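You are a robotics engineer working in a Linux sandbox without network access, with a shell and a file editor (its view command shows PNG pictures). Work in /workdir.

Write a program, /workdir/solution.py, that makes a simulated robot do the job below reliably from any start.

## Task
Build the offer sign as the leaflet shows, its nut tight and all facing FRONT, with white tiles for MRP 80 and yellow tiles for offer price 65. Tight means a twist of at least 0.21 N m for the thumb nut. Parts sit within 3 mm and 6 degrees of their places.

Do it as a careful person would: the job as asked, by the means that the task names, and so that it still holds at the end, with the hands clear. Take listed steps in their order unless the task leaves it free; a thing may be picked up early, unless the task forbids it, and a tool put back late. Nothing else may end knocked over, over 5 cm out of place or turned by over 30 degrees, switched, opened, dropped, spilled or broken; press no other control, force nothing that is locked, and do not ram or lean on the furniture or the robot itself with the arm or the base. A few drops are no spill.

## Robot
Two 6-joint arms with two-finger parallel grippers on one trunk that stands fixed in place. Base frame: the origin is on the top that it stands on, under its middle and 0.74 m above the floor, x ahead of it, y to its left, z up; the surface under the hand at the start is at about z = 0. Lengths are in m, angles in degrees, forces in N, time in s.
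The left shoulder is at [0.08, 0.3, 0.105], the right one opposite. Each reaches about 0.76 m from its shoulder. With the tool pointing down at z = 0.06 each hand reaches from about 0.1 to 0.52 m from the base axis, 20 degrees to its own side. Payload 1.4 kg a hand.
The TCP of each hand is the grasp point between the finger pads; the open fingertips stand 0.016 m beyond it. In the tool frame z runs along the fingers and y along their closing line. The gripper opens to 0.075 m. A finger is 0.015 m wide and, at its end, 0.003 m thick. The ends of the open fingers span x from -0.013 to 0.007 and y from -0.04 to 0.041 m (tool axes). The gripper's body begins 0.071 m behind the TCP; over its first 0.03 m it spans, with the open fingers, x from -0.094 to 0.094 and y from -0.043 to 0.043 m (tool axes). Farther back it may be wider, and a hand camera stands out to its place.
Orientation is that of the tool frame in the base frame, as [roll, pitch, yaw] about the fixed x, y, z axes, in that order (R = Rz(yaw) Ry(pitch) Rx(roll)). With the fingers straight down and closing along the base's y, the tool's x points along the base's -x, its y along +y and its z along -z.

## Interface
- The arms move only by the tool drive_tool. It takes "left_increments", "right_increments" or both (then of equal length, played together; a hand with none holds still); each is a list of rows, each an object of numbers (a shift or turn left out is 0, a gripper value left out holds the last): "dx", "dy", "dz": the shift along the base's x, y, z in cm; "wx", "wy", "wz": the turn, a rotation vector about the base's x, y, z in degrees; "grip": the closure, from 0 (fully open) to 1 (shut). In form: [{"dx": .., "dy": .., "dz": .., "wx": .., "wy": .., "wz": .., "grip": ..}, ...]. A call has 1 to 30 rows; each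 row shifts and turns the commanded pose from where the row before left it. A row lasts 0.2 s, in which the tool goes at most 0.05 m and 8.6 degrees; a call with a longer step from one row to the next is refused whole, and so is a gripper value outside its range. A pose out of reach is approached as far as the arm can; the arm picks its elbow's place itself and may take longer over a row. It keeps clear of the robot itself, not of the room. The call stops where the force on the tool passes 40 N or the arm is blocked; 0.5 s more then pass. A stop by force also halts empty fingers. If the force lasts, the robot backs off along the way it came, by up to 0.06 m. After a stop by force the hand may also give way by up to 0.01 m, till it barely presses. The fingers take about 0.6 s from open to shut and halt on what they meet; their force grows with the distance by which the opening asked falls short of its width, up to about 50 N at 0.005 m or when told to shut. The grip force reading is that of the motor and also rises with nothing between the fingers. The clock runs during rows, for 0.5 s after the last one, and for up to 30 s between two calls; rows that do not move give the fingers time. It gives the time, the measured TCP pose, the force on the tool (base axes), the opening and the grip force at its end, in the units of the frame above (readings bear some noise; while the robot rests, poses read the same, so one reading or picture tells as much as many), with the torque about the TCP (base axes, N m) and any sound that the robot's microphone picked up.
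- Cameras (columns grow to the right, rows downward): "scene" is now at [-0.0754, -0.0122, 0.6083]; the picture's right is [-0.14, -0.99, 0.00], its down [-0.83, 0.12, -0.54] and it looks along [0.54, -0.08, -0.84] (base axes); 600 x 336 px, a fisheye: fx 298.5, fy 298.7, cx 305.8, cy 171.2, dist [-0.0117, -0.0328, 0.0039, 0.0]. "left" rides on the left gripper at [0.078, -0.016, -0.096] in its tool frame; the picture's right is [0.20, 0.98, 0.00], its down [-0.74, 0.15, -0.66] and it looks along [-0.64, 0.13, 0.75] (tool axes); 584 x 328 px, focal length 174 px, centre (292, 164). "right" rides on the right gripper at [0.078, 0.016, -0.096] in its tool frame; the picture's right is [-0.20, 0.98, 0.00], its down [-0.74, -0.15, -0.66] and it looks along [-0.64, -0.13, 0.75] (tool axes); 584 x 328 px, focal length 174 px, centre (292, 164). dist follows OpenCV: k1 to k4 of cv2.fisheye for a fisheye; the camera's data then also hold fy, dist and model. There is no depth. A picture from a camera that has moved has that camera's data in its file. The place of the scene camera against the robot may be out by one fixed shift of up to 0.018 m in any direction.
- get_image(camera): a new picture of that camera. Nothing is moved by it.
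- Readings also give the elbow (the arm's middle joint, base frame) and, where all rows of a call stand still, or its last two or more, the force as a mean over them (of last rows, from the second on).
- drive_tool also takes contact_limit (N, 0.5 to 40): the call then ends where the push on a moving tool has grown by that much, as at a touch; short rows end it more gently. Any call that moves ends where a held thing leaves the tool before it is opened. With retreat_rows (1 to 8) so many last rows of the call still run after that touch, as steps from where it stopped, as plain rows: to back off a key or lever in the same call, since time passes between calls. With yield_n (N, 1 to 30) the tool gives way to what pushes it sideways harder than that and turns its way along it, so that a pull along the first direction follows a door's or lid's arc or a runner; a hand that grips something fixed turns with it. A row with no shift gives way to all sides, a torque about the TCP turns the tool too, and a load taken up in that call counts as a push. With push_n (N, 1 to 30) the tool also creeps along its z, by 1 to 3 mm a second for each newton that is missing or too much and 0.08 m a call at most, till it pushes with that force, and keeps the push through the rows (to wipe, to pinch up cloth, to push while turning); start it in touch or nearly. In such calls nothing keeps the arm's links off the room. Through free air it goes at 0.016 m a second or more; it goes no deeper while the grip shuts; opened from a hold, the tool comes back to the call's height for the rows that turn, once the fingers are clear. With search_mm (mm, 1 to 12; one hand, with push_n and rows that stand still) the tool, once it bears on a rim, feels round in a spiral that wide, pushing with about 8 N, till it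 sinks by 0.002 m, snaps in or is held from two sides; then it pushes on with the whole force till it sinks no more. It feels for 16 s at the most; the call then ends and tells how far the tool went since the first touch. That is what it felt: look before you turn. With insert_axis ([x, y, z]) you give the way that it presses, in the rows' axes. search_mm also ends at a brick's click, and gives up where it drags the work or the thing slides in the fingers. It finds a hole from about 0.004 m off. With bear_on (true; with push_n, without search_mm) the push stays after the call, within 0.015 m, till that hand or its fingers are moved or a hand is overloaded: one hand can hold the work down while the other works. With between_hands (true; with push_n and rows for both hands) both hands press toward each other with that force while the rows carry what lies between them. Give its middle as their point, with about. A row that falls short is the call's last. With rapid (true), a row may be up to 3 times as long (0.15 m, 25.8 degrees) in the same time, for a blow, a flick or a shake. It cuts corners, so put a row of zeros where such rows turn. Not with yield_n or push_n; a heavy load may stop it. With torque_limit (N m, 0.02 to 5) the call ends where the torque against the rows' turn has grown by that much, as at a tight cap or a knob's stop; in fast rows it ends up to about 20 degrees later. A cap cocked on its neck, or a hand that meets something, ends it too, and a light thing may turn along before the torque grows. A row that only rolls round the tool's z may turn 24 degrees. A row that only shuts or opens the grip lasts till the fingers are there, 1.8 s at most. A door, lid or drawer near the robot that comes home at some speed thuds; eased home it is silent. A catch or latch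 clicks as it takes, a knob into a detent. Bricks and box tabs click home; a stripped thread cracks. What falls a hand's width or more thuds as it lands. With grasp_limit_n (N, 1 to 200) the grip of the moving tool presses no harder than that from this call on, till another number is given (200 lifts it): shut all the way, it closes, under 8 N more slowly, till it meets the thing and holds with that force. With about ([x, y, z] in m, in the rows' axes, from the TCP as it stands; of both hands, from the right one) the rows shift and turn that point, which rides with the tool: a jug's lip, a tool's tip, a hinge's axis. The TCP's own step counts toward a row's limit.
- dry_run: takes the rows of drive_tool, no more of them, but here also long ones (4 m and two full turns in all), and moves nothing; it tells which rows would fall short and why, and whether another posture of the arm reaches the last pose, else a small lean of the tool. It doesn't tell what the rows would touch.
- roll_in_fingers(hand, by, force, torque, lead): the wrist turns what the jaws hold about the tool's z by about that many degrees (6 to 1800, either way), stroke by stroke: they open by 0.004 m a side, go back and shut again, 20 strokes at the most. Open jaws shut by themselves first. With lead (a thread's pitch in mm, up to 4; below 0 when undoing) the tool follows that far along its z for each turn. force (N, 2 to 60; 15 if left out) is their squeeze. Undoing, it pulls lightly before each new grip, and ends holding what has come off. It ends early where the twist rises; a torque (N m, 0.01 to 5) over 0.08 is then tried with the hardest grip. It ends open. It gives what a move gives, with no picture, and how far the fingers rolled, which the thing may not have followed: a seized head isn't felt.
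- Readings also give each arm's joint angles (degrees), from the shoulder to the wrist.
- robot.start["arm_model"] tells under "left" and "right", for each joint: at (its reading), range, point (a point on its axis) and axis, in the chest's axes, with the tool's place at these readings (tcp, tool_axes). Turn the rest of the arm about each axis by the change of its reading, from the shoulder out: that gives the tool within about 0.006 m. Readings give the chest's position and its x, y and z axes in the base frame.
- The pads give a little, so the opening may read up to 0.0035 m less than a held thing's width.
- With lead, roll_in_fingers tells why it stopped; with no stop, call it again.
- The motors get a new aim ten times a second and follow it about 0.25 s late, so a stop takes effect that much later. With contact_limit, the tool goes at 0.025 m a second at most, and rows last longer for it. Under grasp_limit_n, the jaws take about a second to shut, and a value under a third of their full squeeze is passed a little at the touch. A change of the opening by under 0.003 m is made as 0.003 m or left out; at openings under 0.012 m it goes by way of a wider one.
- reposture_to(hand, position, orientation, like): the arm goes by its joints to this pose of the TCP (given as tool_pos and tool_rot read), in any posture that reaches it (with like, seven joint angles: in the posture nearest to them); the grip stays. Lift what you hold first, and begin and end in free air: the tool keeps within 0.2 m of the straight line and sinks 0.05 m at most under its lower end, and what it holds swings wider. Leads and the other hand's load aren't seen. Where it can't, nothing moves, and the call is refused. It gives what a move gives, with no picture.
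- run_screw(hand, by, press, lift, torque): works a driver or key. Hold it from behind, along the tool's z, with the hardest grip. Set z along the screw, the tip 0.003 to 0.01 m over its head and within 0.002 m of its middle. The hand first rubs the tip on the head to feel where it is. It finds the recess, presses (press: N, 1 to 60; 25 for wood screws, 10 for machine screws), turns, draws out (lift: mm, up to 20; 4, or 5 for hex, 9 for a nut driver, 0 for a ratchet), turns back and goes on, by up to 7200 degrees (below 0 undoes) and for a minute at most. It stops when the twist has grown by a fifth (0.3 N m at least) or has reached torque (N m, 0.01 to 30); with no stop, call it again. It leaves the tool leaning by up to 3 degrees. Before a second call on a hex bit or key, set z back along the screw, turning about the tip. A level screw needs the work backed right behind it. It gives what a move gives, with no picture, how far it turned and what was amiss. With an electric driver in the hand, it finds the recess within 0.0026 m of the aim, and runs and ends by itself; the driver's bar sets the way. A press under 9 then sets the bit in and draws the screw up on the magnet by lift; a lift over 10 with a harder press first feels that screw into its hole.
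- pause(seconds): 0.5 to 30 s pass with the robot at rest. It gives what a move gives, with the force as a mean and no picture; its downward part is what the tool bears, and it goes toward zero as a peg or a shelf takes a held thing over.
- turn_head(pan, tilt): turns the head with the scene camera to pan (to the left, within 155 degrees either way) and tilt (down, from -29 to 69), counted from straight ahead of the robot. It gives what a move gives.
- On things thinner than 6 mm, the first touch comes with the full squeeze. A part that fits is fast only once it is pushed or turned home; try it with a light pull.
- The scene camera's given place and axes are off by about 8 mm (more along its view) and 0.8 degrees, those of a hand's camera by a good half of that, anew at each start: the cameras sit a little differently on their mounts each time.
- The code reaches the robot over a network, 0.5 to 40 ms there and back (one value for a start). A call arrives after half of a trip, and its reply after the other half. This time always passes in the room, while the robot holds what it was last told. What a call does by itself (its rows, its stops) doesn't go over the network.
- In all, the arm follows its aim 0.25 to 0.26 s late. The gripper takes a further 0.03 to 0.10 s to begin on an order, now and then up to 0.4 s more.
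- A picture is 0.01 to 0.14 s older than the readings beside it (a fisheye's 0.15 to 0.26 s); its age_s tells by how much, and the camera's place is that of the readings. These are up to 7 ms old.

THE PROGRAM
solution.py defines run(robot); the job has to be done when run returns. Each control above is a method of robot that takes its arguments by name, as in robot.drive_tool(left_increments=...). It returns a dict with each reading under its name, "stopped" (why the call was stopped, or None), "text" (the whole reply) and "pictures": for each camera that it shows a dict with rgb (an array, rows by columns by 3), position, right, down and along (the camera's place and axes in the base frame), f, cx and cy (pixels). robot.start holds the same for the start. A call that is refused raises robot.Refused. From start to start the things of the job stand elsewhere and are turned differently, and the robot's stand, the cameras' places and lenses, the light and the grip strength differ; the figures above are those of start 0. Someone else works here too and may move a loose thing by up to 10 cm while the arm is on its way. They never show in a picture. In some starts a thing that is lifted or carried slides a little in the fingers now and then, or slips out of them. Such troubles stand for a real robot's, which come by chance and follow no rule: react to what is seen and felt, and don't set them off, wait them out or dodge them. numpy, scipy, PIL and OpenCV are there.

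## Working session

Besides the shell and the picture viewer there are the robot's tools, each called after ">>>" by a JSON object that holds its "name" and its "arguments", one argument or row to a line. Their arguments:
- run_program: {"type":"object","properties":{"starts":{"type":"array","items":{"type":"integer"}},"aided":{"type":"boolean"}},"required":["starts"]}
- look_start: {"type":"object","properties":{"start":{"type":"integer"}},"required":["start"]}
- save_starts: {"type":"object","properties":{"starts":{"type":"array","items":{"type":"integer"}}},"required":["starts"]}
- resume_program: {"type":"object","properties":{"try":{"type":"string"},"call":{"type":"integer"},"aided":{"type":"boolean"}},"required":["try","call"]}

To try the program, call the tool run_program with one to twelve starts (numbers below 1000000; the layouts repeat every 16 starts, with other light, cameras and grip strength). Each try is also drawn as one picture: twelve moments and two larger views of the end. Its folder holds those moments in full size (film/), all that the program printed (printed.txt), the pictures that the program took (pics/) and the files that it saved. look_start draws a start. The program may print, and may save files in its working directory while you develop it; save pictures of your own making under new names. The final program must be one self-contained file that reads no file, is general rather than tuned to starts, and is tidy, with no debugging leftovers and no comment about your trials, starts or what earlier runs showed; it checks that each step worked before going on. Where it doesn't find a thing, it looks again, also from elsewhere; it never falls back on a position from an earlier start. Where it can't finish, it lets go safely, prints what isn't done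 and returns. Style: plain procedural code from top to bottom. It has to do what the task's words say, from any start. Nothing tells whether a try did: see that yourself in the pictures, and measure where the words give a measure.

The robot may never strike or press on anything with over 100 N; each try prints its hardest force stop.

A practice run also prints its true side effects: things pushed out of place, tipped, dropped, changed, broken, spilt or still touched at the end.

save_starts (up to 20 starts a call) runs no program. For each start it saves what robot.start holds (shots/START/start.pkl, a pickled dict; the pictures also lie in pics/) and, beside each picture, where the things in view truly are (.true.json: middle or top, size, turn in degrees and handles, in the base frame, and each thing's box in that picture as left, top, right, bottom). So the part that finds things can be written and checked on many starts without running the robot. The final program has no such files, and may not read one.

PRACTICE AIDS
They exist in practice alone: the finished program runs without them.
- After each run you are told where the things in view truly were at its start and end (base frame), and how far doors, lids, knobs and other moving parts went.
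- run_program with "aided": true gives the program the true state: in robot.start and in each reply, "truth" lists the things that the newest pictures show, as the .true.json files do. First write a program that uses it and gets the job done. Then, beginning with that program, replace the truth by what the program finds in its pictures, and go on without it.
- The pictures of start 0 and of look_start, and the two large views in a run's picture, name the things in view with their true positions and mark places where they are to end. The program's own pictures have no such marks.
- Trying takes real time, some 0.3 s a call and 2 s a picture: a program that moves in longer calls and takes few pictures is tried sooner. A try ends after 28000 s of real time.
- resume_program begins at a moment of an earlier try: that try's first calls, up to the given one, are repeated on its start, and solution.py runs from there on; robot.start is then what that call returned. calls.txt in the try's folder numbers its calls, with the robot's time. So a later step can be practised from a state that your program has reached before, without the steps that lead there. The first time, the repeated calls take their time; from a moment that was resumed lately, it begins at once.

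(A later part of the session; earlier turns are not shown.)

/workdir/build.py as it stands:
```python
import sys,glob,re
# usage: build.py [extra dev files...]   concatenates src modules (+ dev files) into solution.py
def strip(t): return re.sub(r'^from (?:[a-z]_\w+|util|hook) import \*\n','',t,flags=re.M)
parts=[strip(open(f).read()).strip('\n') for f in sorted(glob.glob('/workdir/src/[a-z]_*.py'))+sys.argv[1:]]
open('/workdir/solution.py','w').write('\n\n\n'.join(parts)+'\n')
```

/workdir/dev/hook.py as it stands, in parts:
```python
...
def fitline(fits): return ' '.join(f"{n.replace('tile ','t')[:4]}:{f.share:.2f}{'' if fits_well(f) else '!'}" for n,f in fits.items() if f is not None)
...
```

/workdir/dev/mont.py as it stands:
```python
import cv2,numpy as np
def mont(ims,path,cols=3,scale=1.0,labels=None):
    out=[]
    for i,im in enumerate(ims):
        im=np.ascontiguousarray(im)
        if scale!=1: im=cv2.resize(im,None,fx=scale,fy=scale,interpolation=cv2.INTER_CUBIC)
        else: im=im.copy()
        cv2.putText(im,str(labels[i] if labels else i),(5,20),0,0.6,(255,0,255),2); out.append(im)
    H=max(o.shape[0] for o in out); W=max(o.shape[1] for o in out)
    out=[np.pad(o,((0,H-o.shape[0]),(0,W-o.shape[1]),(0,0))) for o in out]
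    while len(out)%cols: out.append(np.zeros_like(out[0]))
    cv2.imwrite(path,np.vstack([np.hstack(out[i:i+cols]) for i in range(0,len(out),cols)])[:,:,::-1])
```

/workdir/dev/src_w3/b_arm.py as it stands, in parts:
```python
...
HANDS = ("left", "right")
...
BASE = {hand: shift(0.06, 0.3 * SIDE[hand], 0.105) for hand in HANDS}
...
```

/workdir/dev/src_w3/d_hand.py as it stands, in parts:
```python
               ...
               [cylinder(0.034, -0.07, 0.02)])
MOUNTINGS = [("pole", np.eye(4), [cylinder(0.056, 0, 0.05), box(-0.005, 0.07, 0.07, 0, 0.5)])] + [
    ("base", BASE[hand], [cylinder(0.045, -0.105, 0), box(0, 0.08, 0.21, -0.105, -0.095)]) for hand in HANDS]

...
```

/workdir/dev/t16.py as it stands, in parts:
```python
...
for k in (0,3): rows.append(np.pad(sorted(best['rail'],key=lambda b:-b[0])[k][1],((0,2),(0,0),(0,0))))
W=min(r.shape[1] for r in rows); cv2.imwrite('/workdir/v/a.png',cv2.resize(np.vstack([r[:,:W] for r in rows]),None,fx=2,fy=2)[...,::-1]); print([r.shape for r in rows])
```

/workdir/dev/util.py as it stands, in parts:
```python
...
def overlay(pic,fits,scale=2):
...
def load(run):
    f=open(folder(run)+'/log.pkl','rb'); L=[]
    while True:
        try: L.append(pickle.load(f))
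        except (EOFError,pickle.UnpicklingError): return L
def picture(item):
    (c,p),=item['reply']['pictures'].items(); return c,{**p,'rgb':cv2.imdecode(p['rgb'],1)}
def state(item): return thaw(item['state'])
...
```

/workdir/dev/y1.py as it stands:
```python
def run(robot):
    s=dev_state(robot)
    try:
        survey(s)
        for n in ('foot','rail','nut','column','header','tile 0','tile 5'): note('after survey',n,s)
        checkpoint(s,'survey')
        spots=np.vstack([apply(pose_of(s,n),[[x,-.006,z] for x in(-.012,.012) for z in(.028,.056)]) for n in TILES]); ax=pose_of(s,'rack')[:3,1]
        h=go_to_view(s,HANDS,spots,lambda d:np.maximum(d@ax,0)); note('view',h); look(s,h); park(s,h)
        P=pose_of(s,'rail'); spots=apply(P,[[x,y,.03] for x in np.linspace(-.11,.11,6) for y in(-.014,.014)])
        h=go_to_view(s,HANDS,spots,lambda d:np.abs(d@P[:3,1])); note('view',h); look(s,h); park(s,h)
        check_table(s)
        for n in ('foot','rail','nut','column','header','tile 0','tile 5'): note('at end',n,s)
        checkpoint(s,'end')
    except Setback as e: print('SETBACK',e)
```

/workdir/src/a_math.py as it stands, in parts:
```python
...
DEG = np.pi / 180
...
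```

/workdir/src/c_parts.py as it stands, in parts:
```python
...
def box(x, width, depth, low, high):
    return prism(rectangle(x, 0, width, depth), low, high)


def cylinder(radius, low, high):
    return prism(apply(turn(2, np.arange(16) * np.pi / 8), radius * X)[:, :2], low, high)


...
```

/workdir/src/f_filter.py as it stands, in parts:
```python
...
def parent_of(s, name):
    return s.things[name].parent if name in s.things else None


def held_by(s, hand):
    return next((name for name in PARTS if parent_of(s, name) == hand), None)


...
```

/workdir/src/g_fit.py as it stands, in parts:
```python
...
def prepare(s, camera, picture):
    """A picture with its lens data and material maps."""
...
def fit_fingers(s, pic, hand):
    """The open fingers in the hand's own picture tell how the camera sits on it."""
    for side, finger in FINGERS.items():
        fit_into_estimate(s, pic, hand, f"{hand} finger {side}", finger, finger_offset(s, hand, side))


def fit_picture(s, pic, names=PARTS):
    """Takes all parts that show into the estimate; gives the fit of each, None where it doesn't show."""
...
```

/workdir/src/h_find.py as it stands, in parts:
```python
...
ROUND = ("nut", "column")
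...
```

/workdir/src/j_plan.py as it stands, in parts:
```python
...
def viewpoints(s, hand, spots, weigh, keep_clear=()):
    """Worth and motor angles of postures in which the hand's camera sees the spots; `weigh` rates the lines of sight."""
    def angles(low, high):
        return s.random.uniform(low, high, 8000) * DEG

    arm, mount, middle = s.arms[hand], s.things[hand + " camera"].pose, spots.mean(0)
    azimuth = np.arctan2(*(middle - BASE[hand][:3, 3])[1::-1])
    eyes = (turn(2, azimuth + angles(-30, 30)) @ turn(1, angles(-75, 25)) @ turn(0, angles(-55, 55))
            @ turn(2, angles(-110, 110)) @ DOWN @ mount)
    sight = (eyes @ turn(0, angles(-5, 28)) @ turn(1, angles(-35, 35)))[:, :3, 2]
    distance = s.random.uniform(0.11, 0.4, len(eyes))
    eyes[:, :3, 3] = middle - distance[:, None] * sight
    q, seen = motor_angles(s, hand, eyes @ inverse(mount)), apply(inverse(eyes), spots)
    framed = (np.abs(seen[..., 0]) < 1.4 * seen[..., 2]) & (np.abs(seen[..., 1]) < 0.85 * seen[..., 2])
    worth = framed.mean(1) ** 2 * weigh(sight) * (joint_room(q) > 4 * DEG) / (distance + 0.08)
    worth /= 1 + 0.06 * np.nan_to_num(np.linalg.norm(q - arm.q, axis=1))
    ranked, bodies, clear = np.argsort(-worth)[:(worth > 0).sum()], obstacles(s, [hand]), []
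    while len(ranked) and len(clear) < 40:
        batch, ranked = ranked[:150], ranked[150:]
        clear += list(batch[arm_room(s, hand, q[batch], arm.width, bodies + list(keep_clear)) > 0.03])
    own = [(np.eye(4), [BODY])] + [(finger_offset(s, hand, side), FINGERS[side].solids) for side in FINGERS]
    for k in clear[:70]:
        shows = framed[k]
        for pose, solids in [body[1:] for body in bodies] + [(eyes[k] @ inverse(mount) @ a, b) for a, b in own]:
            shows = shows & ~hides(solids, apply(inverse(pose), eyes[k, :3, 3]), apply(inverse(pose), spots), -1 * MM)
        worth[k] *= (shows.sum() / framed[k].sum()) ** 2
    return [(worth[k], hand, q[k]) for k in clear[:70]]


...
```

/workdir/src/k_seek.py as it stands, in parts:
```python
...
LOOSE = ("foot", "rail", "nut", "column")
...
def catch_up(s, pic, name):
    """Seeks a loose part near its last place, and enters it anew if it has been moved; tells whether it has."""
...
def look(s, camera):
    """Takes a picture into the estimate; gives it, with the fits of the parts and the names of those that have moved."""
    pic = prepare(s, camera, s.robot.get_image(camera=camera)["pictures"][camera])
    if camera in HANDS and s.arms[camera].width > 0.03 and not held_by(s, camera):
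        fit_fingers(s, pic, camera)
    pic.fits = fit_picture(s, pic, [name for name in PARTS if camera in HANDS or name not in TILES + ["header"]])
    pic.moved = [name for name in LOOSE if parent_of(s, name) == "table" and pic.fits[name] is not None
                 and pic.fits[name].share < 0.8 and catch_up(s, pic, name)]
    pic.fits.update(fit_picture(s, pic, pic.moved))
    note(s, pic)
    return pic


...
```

>>> {"name": "run_program", "arguments": {
  "starts": [16,17,18,19],
  "aided": true
}}

```text
start 16: the program ran to its end; ended at 48 s after 22 calls; force stops 0; side effects: none; picture: runs/018_start16/film.png
truly, at the start (base frame, m): sign foot middle [0.274, -0.118, 0.068], turned -17.0 degrees; sign column middle [0.416, 0.25, 0.035], turned -88.0 degrees; price rail middle [0.453, -0.142, 0.017], turned 114.0 degrees; zero tile middle [0.29, -0.29, 0.037], turned -90.0 degrees; eight tile middle [0.29, -0.39, 0.037], turned -90.0 degrees; five tile middle [0.36, -0.29, 0.037], turned -90.0 degrees; six tile middle [0.36, -0.34, 0.037], turned -90.0 degrees; header board middle [0.385, 0.125, 0.071], turned 0.0 degrees; thumb nut middle [0.319, 0.044, 0.008], turned 93.0 degrees; rose soap carton middle [0.421, 0.36, 0.043], turned -93.0 degrees; moth ball carton middle [0.343, 0.36, 0.037], turned -89.0 degrees; seven tile middle [0.36, -0.39, 0.037], turned -90.0 degrees; three tile middle [0.29, -0.34, 0.037], turned -90.0 degrees; flush block carton middle [0.499, 0.36, 0.035], turned -88.0 degrees; air freshener carton middle [0.265, 0.36, 0.039], turned -86.0 degrees; rose soap carton middle [0.421, 0.455, 0.043], turned -88.0 degrees
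truly, at the end (base frame, m): sign foot middle [0.274, -0.118, 0.068], turned -17.0 degrees; sign column middle [0.416, 0.25, 0.035], turned -88.0 degrees; price rail middle [0.453, -0.142, 0.017], turned 114.0 degrees; zero tile middle [0.29, -0.29, 0.037], turned -90.0 degrees; eight tile middle [0.29, -0.39, 0.037], turned -90.0 degrees; five tile middle [0.36, -0.29, 0.037], turned -90.0 degrees; six tile middle [0.36, -0.34, 0.037], turned -90.0 degrees; header board middle [0.385, 0.125, 0.071], turned 0.0 degrees; thumb nut middle [0.319, 0.044, 0.008], turned 93.0 degrees; moth ball carton middle [0.343, 0.455, 0.037], turned -93.0 degrees; air freshener carton middle [0.265, 0.455, 0.039], turned -89.0 degrees; rose soap carton middle [0.421, 0.455, 0.043], turned -88.0 degrees; moth ball carton middle [0.343, 0.36, 0.037], turned -89.0 degrees; seven tile middle [0.36, -0.39, 0.037], turned -90.0 degrees; air freshener carton middle [0.265, 0.36, 0.039], turned -86.0 degrees; rose soap carton middle [0.421, 0.36, 0.043], turned -93.0 degrees

start 17: the program ran to its end; ended at 51 s after 22 calls; force stops 0; side effects: none; picture: runs/018_start17/film.png
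truly, at the start (base frame, m): sign foot middle [0.305, -0.068, 0.068], turned -108.0 degrees; sign column middle [0.139, 0.004, 0.035], turned -60.0 degrees; price rail middle [0.415, -0.065, 0.017], turned -89.0 degrees; zero tile middle [0.24, -0.24, 0.037], turned -90.0 degrees; eight tile middle [0.24, -0.34, 0.037], turned -90.0 degrees; five tile middle [0.31, -0.24, 0.037], turned -90.0 degrees; six tile middle [0.31, -0.29, 0.037], turned -90.0 degrees; header board middle [0.335, 0.175, 0.071], turned 0.0 degrees; thumb nut middle [0.187, 0.066, 0.008], turned 92.0 degrees; seven tile middle [0.31, -0.34, 0.037], turned -90.0 degrees; rose soap carton middle [0.371, 0.41, 0.043], turned -93.0 degrees; flush block carton middle [0.449, 0.41, 0.035], turned -88.0 degrees; moth ball carton middle [0.293, 0.41, 0.037], turned -89.0 degrees; three tile middle [0.24, -0.29, 0.037], turned -90.0 degrees; rose soap carton middle [0.371, 0.505, 0.043], turned -88.0 degrees; flush block carton middle [0.449, 0.505, 0.035], turned -92.0 degrees
truly, at the end (base frame, m): sign foot middle [0.305, -0.068, 0.068], turned -108.0 degrees; sign column middle [0.139, 0.004, 0.035], turned -60.0 degrees; price rail middle [0.415, -0.065, 0.017], turned -89.0 degrees; zero tile middle [0.24, -0.24, 0.037], turned -90.0 degrees; eight tile middle [0.24, -0.34, 0.037], turned -90.0 degrees; five tile middle [0.31, -0.24, 0.037], turned -90.0 degrees; six tile middle [0.31, -0.29, 0.037], turned -90.0 degrees; header board middle [0.335, 0.175, 0.071], turned 0.0 degrees; thumb nut middle [0.187, 0.066, 0.008], turned 92.0 degrees; rose soap carton middle [0.371, 0.505, 0.043], turned -88.0 degrees; rose soap carton middle [0.371, 0.41, 0.043], turned -93.0 degrees; moth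 ball carton middle [0.293, 0.505, 0.037], turned -93.0 degrees; moth ball carton middle [0.293, 0.41, 0.037], turned -89.0 degrees; seven tile middle [0.31, -0.34, 0.037], turned -90.0 degrees; air freshener carton middle [0.215, 0.505, 0.039], turned -89.0 degrees; flush block carton middle [0.449, 0.505, 0.035], turned -92.0 degrees

start 18: the program ran to its end; ended at 49 s after 22 calls; force stops 0; side effects: none; picture: runs/018_start18/film.png
truly, at the start (base frame, m): sign foot middle [0.148, -0.109, 0.068], turned 173.0 degrees; sign column middle [0.248, 0.017, 0.035], turned 75.0 degrees; price rail middle [0.432, -0.182, 0.017], turned -60.0 degrees; zero tile middle [0.24, -0.24, 0.037], turned -90.0 degrees; eight tile middle [0.24, -0.34, 0.037], turned -90.0 degrees; five tile middle [0.31, -0.24, 0.037], turned -90.0 degrees; six tile middle [0.31, -0.29, 0.037], turned -90.0 degrees; header board middle [0.335, 0.175, 0.071], turned 0.0 degrees; thumb nut middle [0.225, 0.076, 0.008], turned -129.0 degrees; seven tile middle [0.31, -0.34, 0.037], turned -90.0 degrees; rose soap carton middle [0.371, 0.41, 0.043], turned -93.0 degrees; flush block carton middle [0.449, 0.41, 0.035], turned -88.0 degrees; moth ball carton middle [0.293, 0.41, 0.037], turned -89.0 degrees; three tile middle [0.24, -0.29, 0.037], turned -90.0 degrees; rose soap carton middle [0.371, 0.505, 0.043], turned -88.0 degrees; air freshener carton middle [0.215, 0.41, 0.039], turned -86.0 degrees
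truly, at the end (base frame, m): sign foot middle [0.148, -0.109, 0.068], turned 173.0 degrees; sign column middle [0.248, 0.017, 0.035], turned 75.0 degrees; price rail middle [0.432, -0.182, 0.017], turned -60.0 degrees; zero tile middle [0.24, -0.24, 0.037], turned -90.0 degrees; eight tile middle [0.24, -0.34, 0.037], turned -90.0 degrees; five tile middle [0.31, -0.24, 0.037], turned -90.0 degrees; six tile middle [0.31, -0.29, 0.037], turned -90.0 degrees; header board middle [0.335, 0.175, 0.071], turned 0.0 degrees; thumb nut middle [0.225, 0.076, 0.008], turned -129.0 degrees; rose soap carton middle [0.371, 0.505, 0.043], turned -88.0 degrees; rose soap carton middle [0.371, 0.41, 0.043], turned -93.0 degrees; moth ball carton middle [0.293, 0.505, 0.037], turned -93.0 degrees; moth ball carton middle [0.293, 0.41, 0.037], turned -89.0 degrees; air freshener carton middle [0.215, 0.505, 0.039], turned -89.0 degrees; air freshener carton middle [0.215, 0.41, 0.039], turned -86.0 degrees; flush block carton middle [0.449, 0.505, 0.035], turned -92.0 degrees

start 19: the program ran to its end; ended at 56 s after 22 calls; force stops 0; side effects: none; picture: runs/018_start19/film.png
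truly, at the start (base frame, m): sign foot middle [0.165, -0.127, 0.068], turned -155.0 degrees; sign column middle [0.211, 0.199, 0.035], turned -171.0 degrees; price rail middle [0.363, -0.17, 0.017], turned -60.0 degrees; zero tile middle [0.19, -0.29, 0.037], turned -90.0 degrees; five tile middle [0.26, -0.29, 0.037], turned -90.0 degrees; six tile middle [0.26, -0.34, 0.037], turned -90.0 degrees; header board middle [0.285, 0.125, 0.071], turned 0.0 degrees; thumb nut middle [0.204, 0.059, 0.008], turned 94.0 degrees; flush block carton middle [0.399, 0.36, 0.035], turned -88.0 degrees; rose soap carton middle [0.321, 0.36, 0.043], turned -93.0 degrees; flush block carton middle [0.399, 0.455, 0.035], turned -92.0 degrees; moth ball carton middle [0.243, 0.36, 0.037], turned -89.0 degrees; seven tile middle [0.26, -0.39, 0.037], turned -90.0 degrees; rose soap carton middle [0.321, 0.455, 0.043], turned -88.0 degrees; leaflet middle [0.569, -0.156, 0.133], turned -89.0 degrees; three tile middle [0.19, -0.34, 0.037], turned -90.0 degrees
truly, at the end (base frame, m): sign foot middle [0.165, -0.127, 0.068], turned -155.0 degrees; sign column middle [0.211, 0.199, 0.035], turned -171.0 degrees; price rail middle [0.363, -0.17, 0.017], turned -60.0 degrees; zero tile middle [0.19, -0.29, 0.037], turned -90.0 degrees; eight tile middle [0.19, -0.39, 0.037], turned -90.0 degrees; five tile middle [0.26, -0.29, 0.037], turned -90.0 degrees; six tile middle [0.26, -0.34, 0.037], turned -90.0 degrees; header board middle [0.285, 0.125, 0.071], turned 0.0 degrees; thumb nut middle [0.204, 0.059, 0.008], turned 94.0 degrees; rose soap carton middle [0.321, 0.455, 0.043], turned -88.0 degrees; flush block carton middle [0.399, 0.455, 0.035], turned -92.0 degrees; rose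 soap carton middle [0.321, 0.36, 0.043], turned -93.0 degrees; moth ball carton middle [0.243, 0.455, 0.037], turned -93.0 degrees; seven tile middle [0.26, -0.39, 0.037], turned -90.0 degrees; flush block carton middle [0.399, 0.36, 0.035], turned -88.0 degrees; moth ball carton middle [0.243, 0.36, 0.037], turned -89.0 degrees
```

```bash
cd /workdir; cat runs/018_start16/notes.txt; for k in 17 18 19; do grep -v "^.*look" runs/018_start$k/notes.txt | cut -c1-90 | grep -v "after survey"; cat runs/018_start$k/printed.txt; done
```

```text
#4 4s found rack 0.82 err None
#4 8s found nut 0.73 err [171.7 316.4   0.   -0. ]
#4 9s found column 0.96 err [-0.8  7.1  0.   0. ]
#6 13s    look left  nut:0.53 colu:0.95
#6 14s found stand 0.77 err None
#6 16s found foot 0.85 err [21.3  9.4 -0.   2.8]
#6 16s found rail 0.99 err [26.4 17.9 -0.   3.3]
#8 20s    look left  foot:0.73 rail:0.74 stan:1.00 head:0.95 nut:0.20! colu:0.92
#11 23s    look right foot:1.00 rail:0.98 rack:1.00 stan:0.98 head:0.73 t0:1.00 t1:0.89 t3:0.93 t4:0.96
#13 25s    look right foot:0.97 rail:0.99 rack:1.00 stan:0.93 head:0.80 t3:0.90 t4:0.94
#15 27s    look scene rail:1.00 rack:0.98 stan:0.60 nut:0.37! colu:0.96
#15 27s after survey foot err [5.4 1.  0.  0.5]
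#15 27s after survey rail err [ 6.4  3.5 -0.   0.2]
#15 27s after survey nut err [173.8 303.8   0.   -0. ]
#15 27s after survey column err [ 3.2  2.3 -0.   0. ]
#15 27s after survey header err [ 3.3  2.2 -0.1  0.6]
#15 27s after survey tile 0 err [ 6.8  1.7 -0.   0.6]
#15 27s after survey tile 5 err [ 7.6  2.3 -0.   0.5]
#15 27s CHECKPOINT survey
#16 29s view right
#17 30s    look right rail:0.88 rack:1.00 t0:1.00 t1:0.86 t2:0.90 t3:0.96 t4:0.92 t5:1.00
#19 32s view right
#20 33s    look right rail:0.97 stan:0.75 head:0.98
#22 35s    look scene rail:1.00 rack:0.96 stan:0.70 nut:0.23! colu:1.00
#22 36s at end foot err [4.3 0.9 0.  0.4]
#22 36s at end rail err [ 5.3  3.3 -0.   0. ]
#22 36s at end nut err [172.9 303.5   0.   -0. ]
#22 36s at end column err [ 2.4  2.  -0.   0. ]
#22 36s at end header err [ 2.6  2.  -0.1  0.6]
#22 36s at end tile 0 err [ 5.8  1.5 -0.1  0.6]
#22 36s at end tile 5 err [6.6 2.  0.  0.6]
#22 36s CHECKPOINT end
#4 4s found rack 0.79 err None
#6 12s found stand 0.61 err None
#6 14s found foot 1 err [10.6 -1.8 -0.  -0.2]
#6 15s found rail 0.96 err [ 12.3  -3.1  -0.  179.9]
#6 15s found nut 0.93 err [ 7.7 -2.2  0.  -0. ]
#6 16s found column 1 err [ 7.5 -1.4  0.   0. ]
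#15 25s CHECKPOINT survey
#16 27s view right
#19 31s view right
#22 34s at end foot err [ 4.  -3.2  0.  -0.8]
#22 34s at end rail err [  3.9  -4.3   0.  179.7]
#22 34s at end nut err [ 3.9 -3.   0.  -0. ]
#22 34s at end column err [ 3.4 -2.2 -0.   0. ]
#22 34s at end header err [ 4.7 -3.5 -0.1 -0.3]
#22 34s at end tile 0 err [ 2.4 -3.8 -0.  -0.3]
#22 34s at end tile 5 err [ 1.9 -4.2 -0.  -0.2]
#22 34s CHECKPOINT end
#4 4s found rack 0.84 err None
#6 15s found foot 0.97 err [ 8.7 -2.8 -0.   0.8]
#6 16s found rail 0.91 err [  6.5   2.1  -0.  179.7]
#6 16s found nut 1 err [10.7 -2.1 -0.   0. ]
#6 17s found column 1 err [11.1 -0.2  0.  -0. ]
#8 20s found stand 0.68 err None
#15 28s CHECKPOINT survey
#16 30s view right
#19 32s view right
#22 35s at end foot err [22.6  0.6  0.  -0.1]
#22 35s at end rail err [ 23.3   1.3   0.  180. ]
#22 35s at end nut err [22.6  1.1  0.   0. ]
#22 35s at end column err [23.3  1.9  0.  -0. ]
#22 35s at end header err [22.4  2.2 -0.1  0.1]
#22 35s at end tile 0 err [23.1  0.4 -0.   0.3]
#22 35s at end tile 5 err [23.4  0.5 -0.   0.4]
#22 35s CHECKPOINT end
#4 4s found rack 0.78 err None
#4 9s found column 1 err [-3.6 15.3  0.   0. ]
#6 13s found stand 0.61 err None
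#6 15s found foot 0.91 err [ 3.6 -1.6  0.  -0.6]
#6 16s found rail 1 err [  5.4  -5.   -0.  179.8]
#6 16s found nut 0.87 err [ 397.1 -490.6   -0.    -0. ]
#15 27s CHECKPOINT survey
#16 30s view right
#19 34s view left
#20 37s moved rail [53.2  0.2 -0.   0.  -0.  -0.3]
#22 40s moved rail [-54.5   0.2  -0.   -0.   -0.    0.3]
#22 41s at end foot err [10.  -2.7 -0.  -0.2]
#22 41s at end rail err [  11.2   -2.8   -0.  -179.8]
#22 41s at end nut err [ 400.8 -481.3   -0.    -0. ]
#22 41s at end column err [11.  -0.9  0.   0. ]
#22 41s at end header err [11. -1.  0.  0.]
#22 41s at end tile 0 err [10.4 -3.2  0.  -0.2]
#22 41s at end tile 5 err [10.1 -3.6  0.  -0.1]
#22 41s CHECKPOINT end
```

```bash
cd /workdir/dev; cat > vw.py <<'EOF'
from util import *
note=lambda *a:None
ims=[]
for spec in sys.argv[1].split('+'):
    run,ns=spec.split(':'); L={it['n']:it for it in load(run)}
    for n in map(int,ns.split(',')):
        while L[n]['name']!='get_image': n+=1
        it=L[n]; s=state(it); c,p=picture(it); pic=SimpleNamespace(rgb=p['rgb']); fits={}
        if c+' camera' in s.things and len(sys.argv)<3:
            pic=prepare(s,c,p)
            if c in HANDS and s.arms[c].width>0.03 and not held_by(s,c): fit_fingers(s,pic,c)
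            fits=fit_picture(s,pic); print(n,c,fitline(fits))
        im=overlay(pic,fits,2); cv2.putText(im,f'{run} {n}',(5,25),0,.8,(255,0,255),2); ims.append(im)
if len(ims)>1:
    W=876 if len(ims)<=4 else 584; cols=2 if len(ims)<=4 else 3
    ims=[cv2.resize(im,(W,W*328//584),interpolation=cv2.INTER_AREA) for im in ims]
    ims+=[0*ims[0]]*(-len(ims)%cols); ims=[np.vstack([np.hstack(ims[k:k+cols]) for k in range(0,len(ims),cols)])]
cv2.imwrite('/workdir/v/a.png',ims[0][...,::-1])
EOF
python vw.py 18/16:15,17,20+18/19:20
```

```text
15 scene rail:1.00 rack:0.98 stan:0.60 head:0.62 nut:0.33! colu:0.87 t0:1.00 t1:0.79 t2:0.57 t3:0.93 t4:0.71 t5:0.82
17 right rail:0.88 rack:1.00 t0:1.00 t1:0.86 t2:0.90 t3:0.96 t4:0.92 t5:1.00
20 right rail:0.97 stan:0.75 head:0.98
20 left foot:0.32! rail:0.61 rack:0.97 t0:0.33! t2:0.00! t3:0.60 t4:0.63 t5:1.00
```

View /workdir/v/a.png

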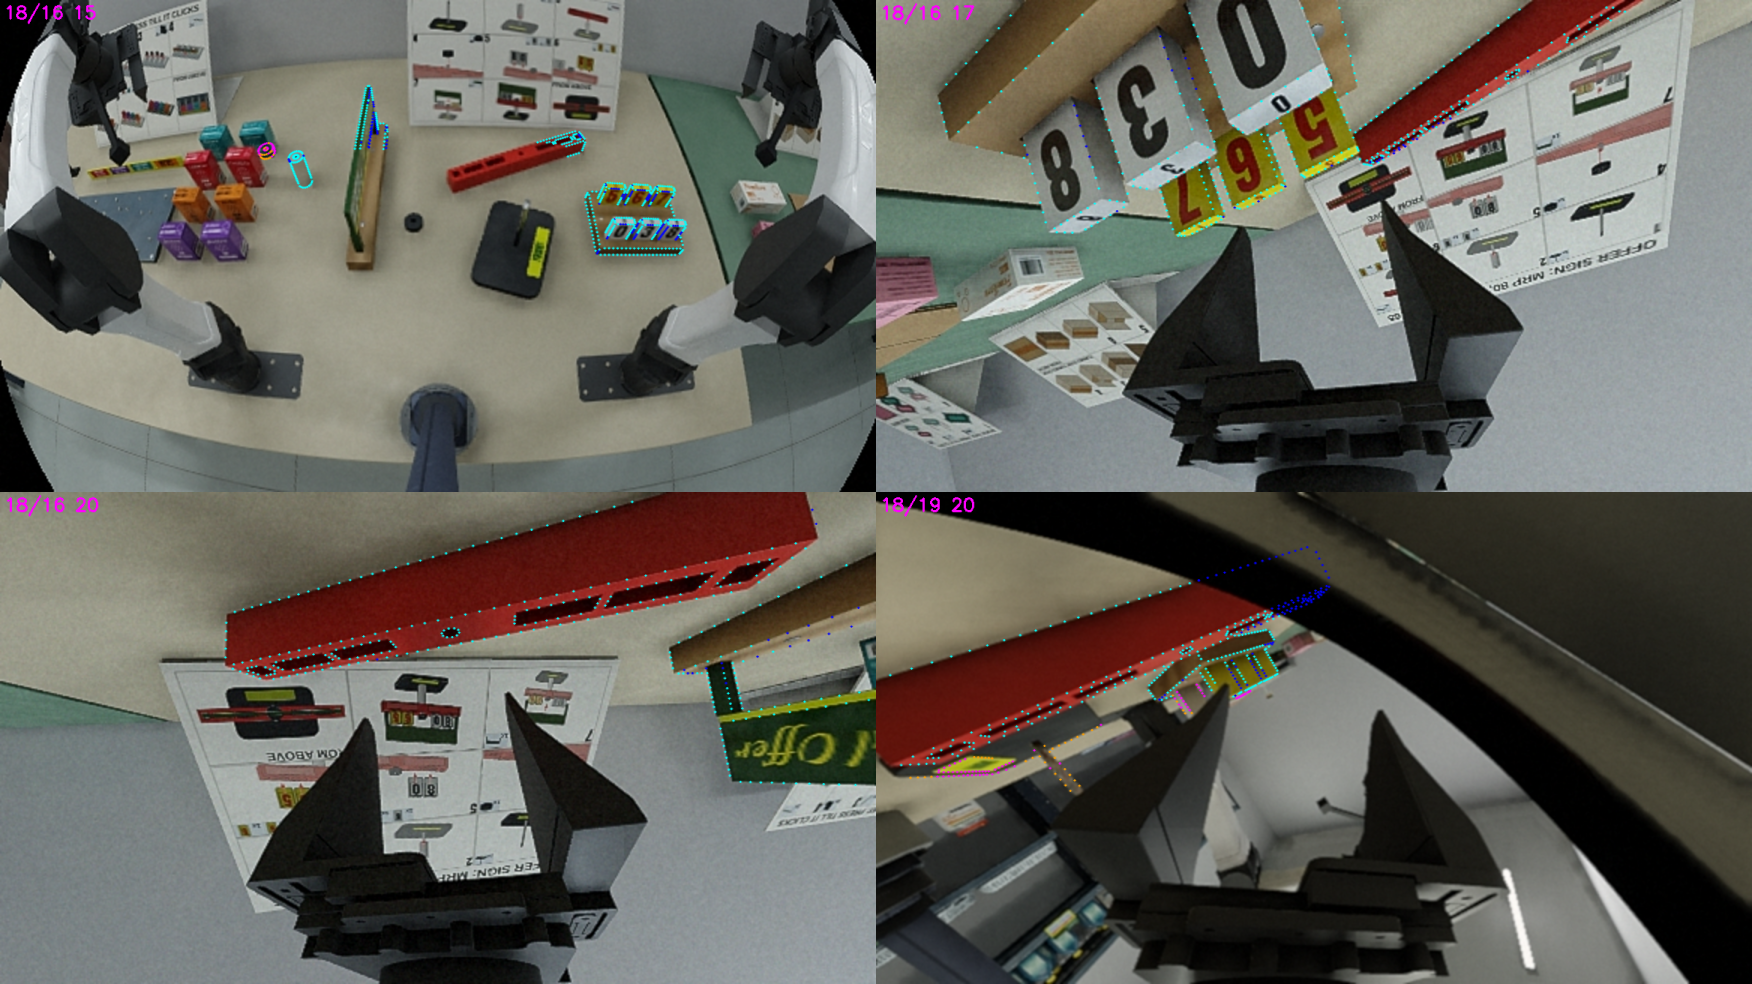

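```bash
cd /workdir; python - <<'EOF'
def sub(f,a,b,n=1):
    t=open('src/'+f).read(); assert a in t,(f,a); open('src/'+f,'w').write(t.replace(a,b) if n==0 else t.replace(a,b,n))
sub('d_hand.py','''MOUNTINGS = [("pole", np.eye(4), [cylinder(0.056, 0, 0.05), box(-0.005, 0.07, 0.07, 0, 0.5)])] + [
    ("base", BASE[hand], [cylinder(0.045, -0.105, 0), box(0, 0.08, 0.21, -0.105, -0.095)]) for hand in HANDS]''','''MOUNTINGS = [("pole", np.eye(4), [cylinder(0.056, 0, 0.05)]), ("scene camera", np.eye(4), [box(-0.005, 0.07, 0.07, 0, 0.5)])]
MOUNTINGS += [("base", BASE[hand], [cylinder(0.045, -0.105, 0), box(0, 0.08, 0.21, -0.105, -0.095)]) for hand in HANDS]''')
sub('k_seek.py','''    pic.moved = [name for name in LOOSE if parent_of(s, name) == "table" and pic.fits[name] is not None
                 and pic.fits[name].share < 0.8 and catch_up(s, pic, name)]
''','''    pic.doubtful = [name for name in LOOSE if parent_of(s, name) == "table" and pic.fits[name] is not None
                    and pic.fits[name].share < (0.5 if name in ROUND else 0.8)]
    pic.moved = [name for name in pic.doubtful if camera == "scene" and catch_up(s, pic, name)]
''')
EOF
cd dev; python - <<'EOF'
from util import *
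L={it['n']:it for it in load('18/19')}
s=state(L[20]); print(s.arms['left'].q/DEG)
EOF
cat ../runs/018_start18/notes.txt | grep look; cd ..; python build.py dev/hook.py dev/y1.py
```

```text
[-36.56  39.32  76.4   20.98  57.52  85.91]
#6 12s    look left  rack:0.89
#8 19s    look left  foot:1.00 rail:0.81 rack:0.76 nut:0.40! colu:1.00 t0:0.89 t1:0.58 t2:0.84
#11 24s    look right foot:0.62 rail:0.99 rack:0.74 stan:0.87 head:0.69 nut:1.00 colu:1.00 t0:0.93 t1:1.00 t3:0.79 t4:0.96 t5:1.00
#13 26s    look right foot:0.82 rail:0.98 rack:0.20! stan:0.78 head:0.76 nut:1.00 colu:0.96 t3:0.93 t4:0.95
#15 27s    look scene rail:1.00 rack:0.92
#17 30s    look right foot:1.00 rail:0.91 rack:0.83 stan:0.69 head:0.98 t0:0.97 t1:0.86 t2:0.71 t3:0.97 t4:1.00 t5:1.00
#20 33s    look right rail:0.99 stan:0.53 head:0.99
#22 35s    look scene rail:1.00 rack:0.92
```

```bash
cd /workdir; sed -i 's/turn(0, angles(-55, 55))/turn(0, angles(-40, 40))/; s/(joint_room(q) > 4 \* DEG) \/ (distance/(joint_room(q) > 4 * DEG) * (np.abs(q[:, 4]) < 42 * DEG) \/ (distance/' src/j_plan.py; python build.py dev/hook.py dev/y1.py
```

```text
(no output)
```

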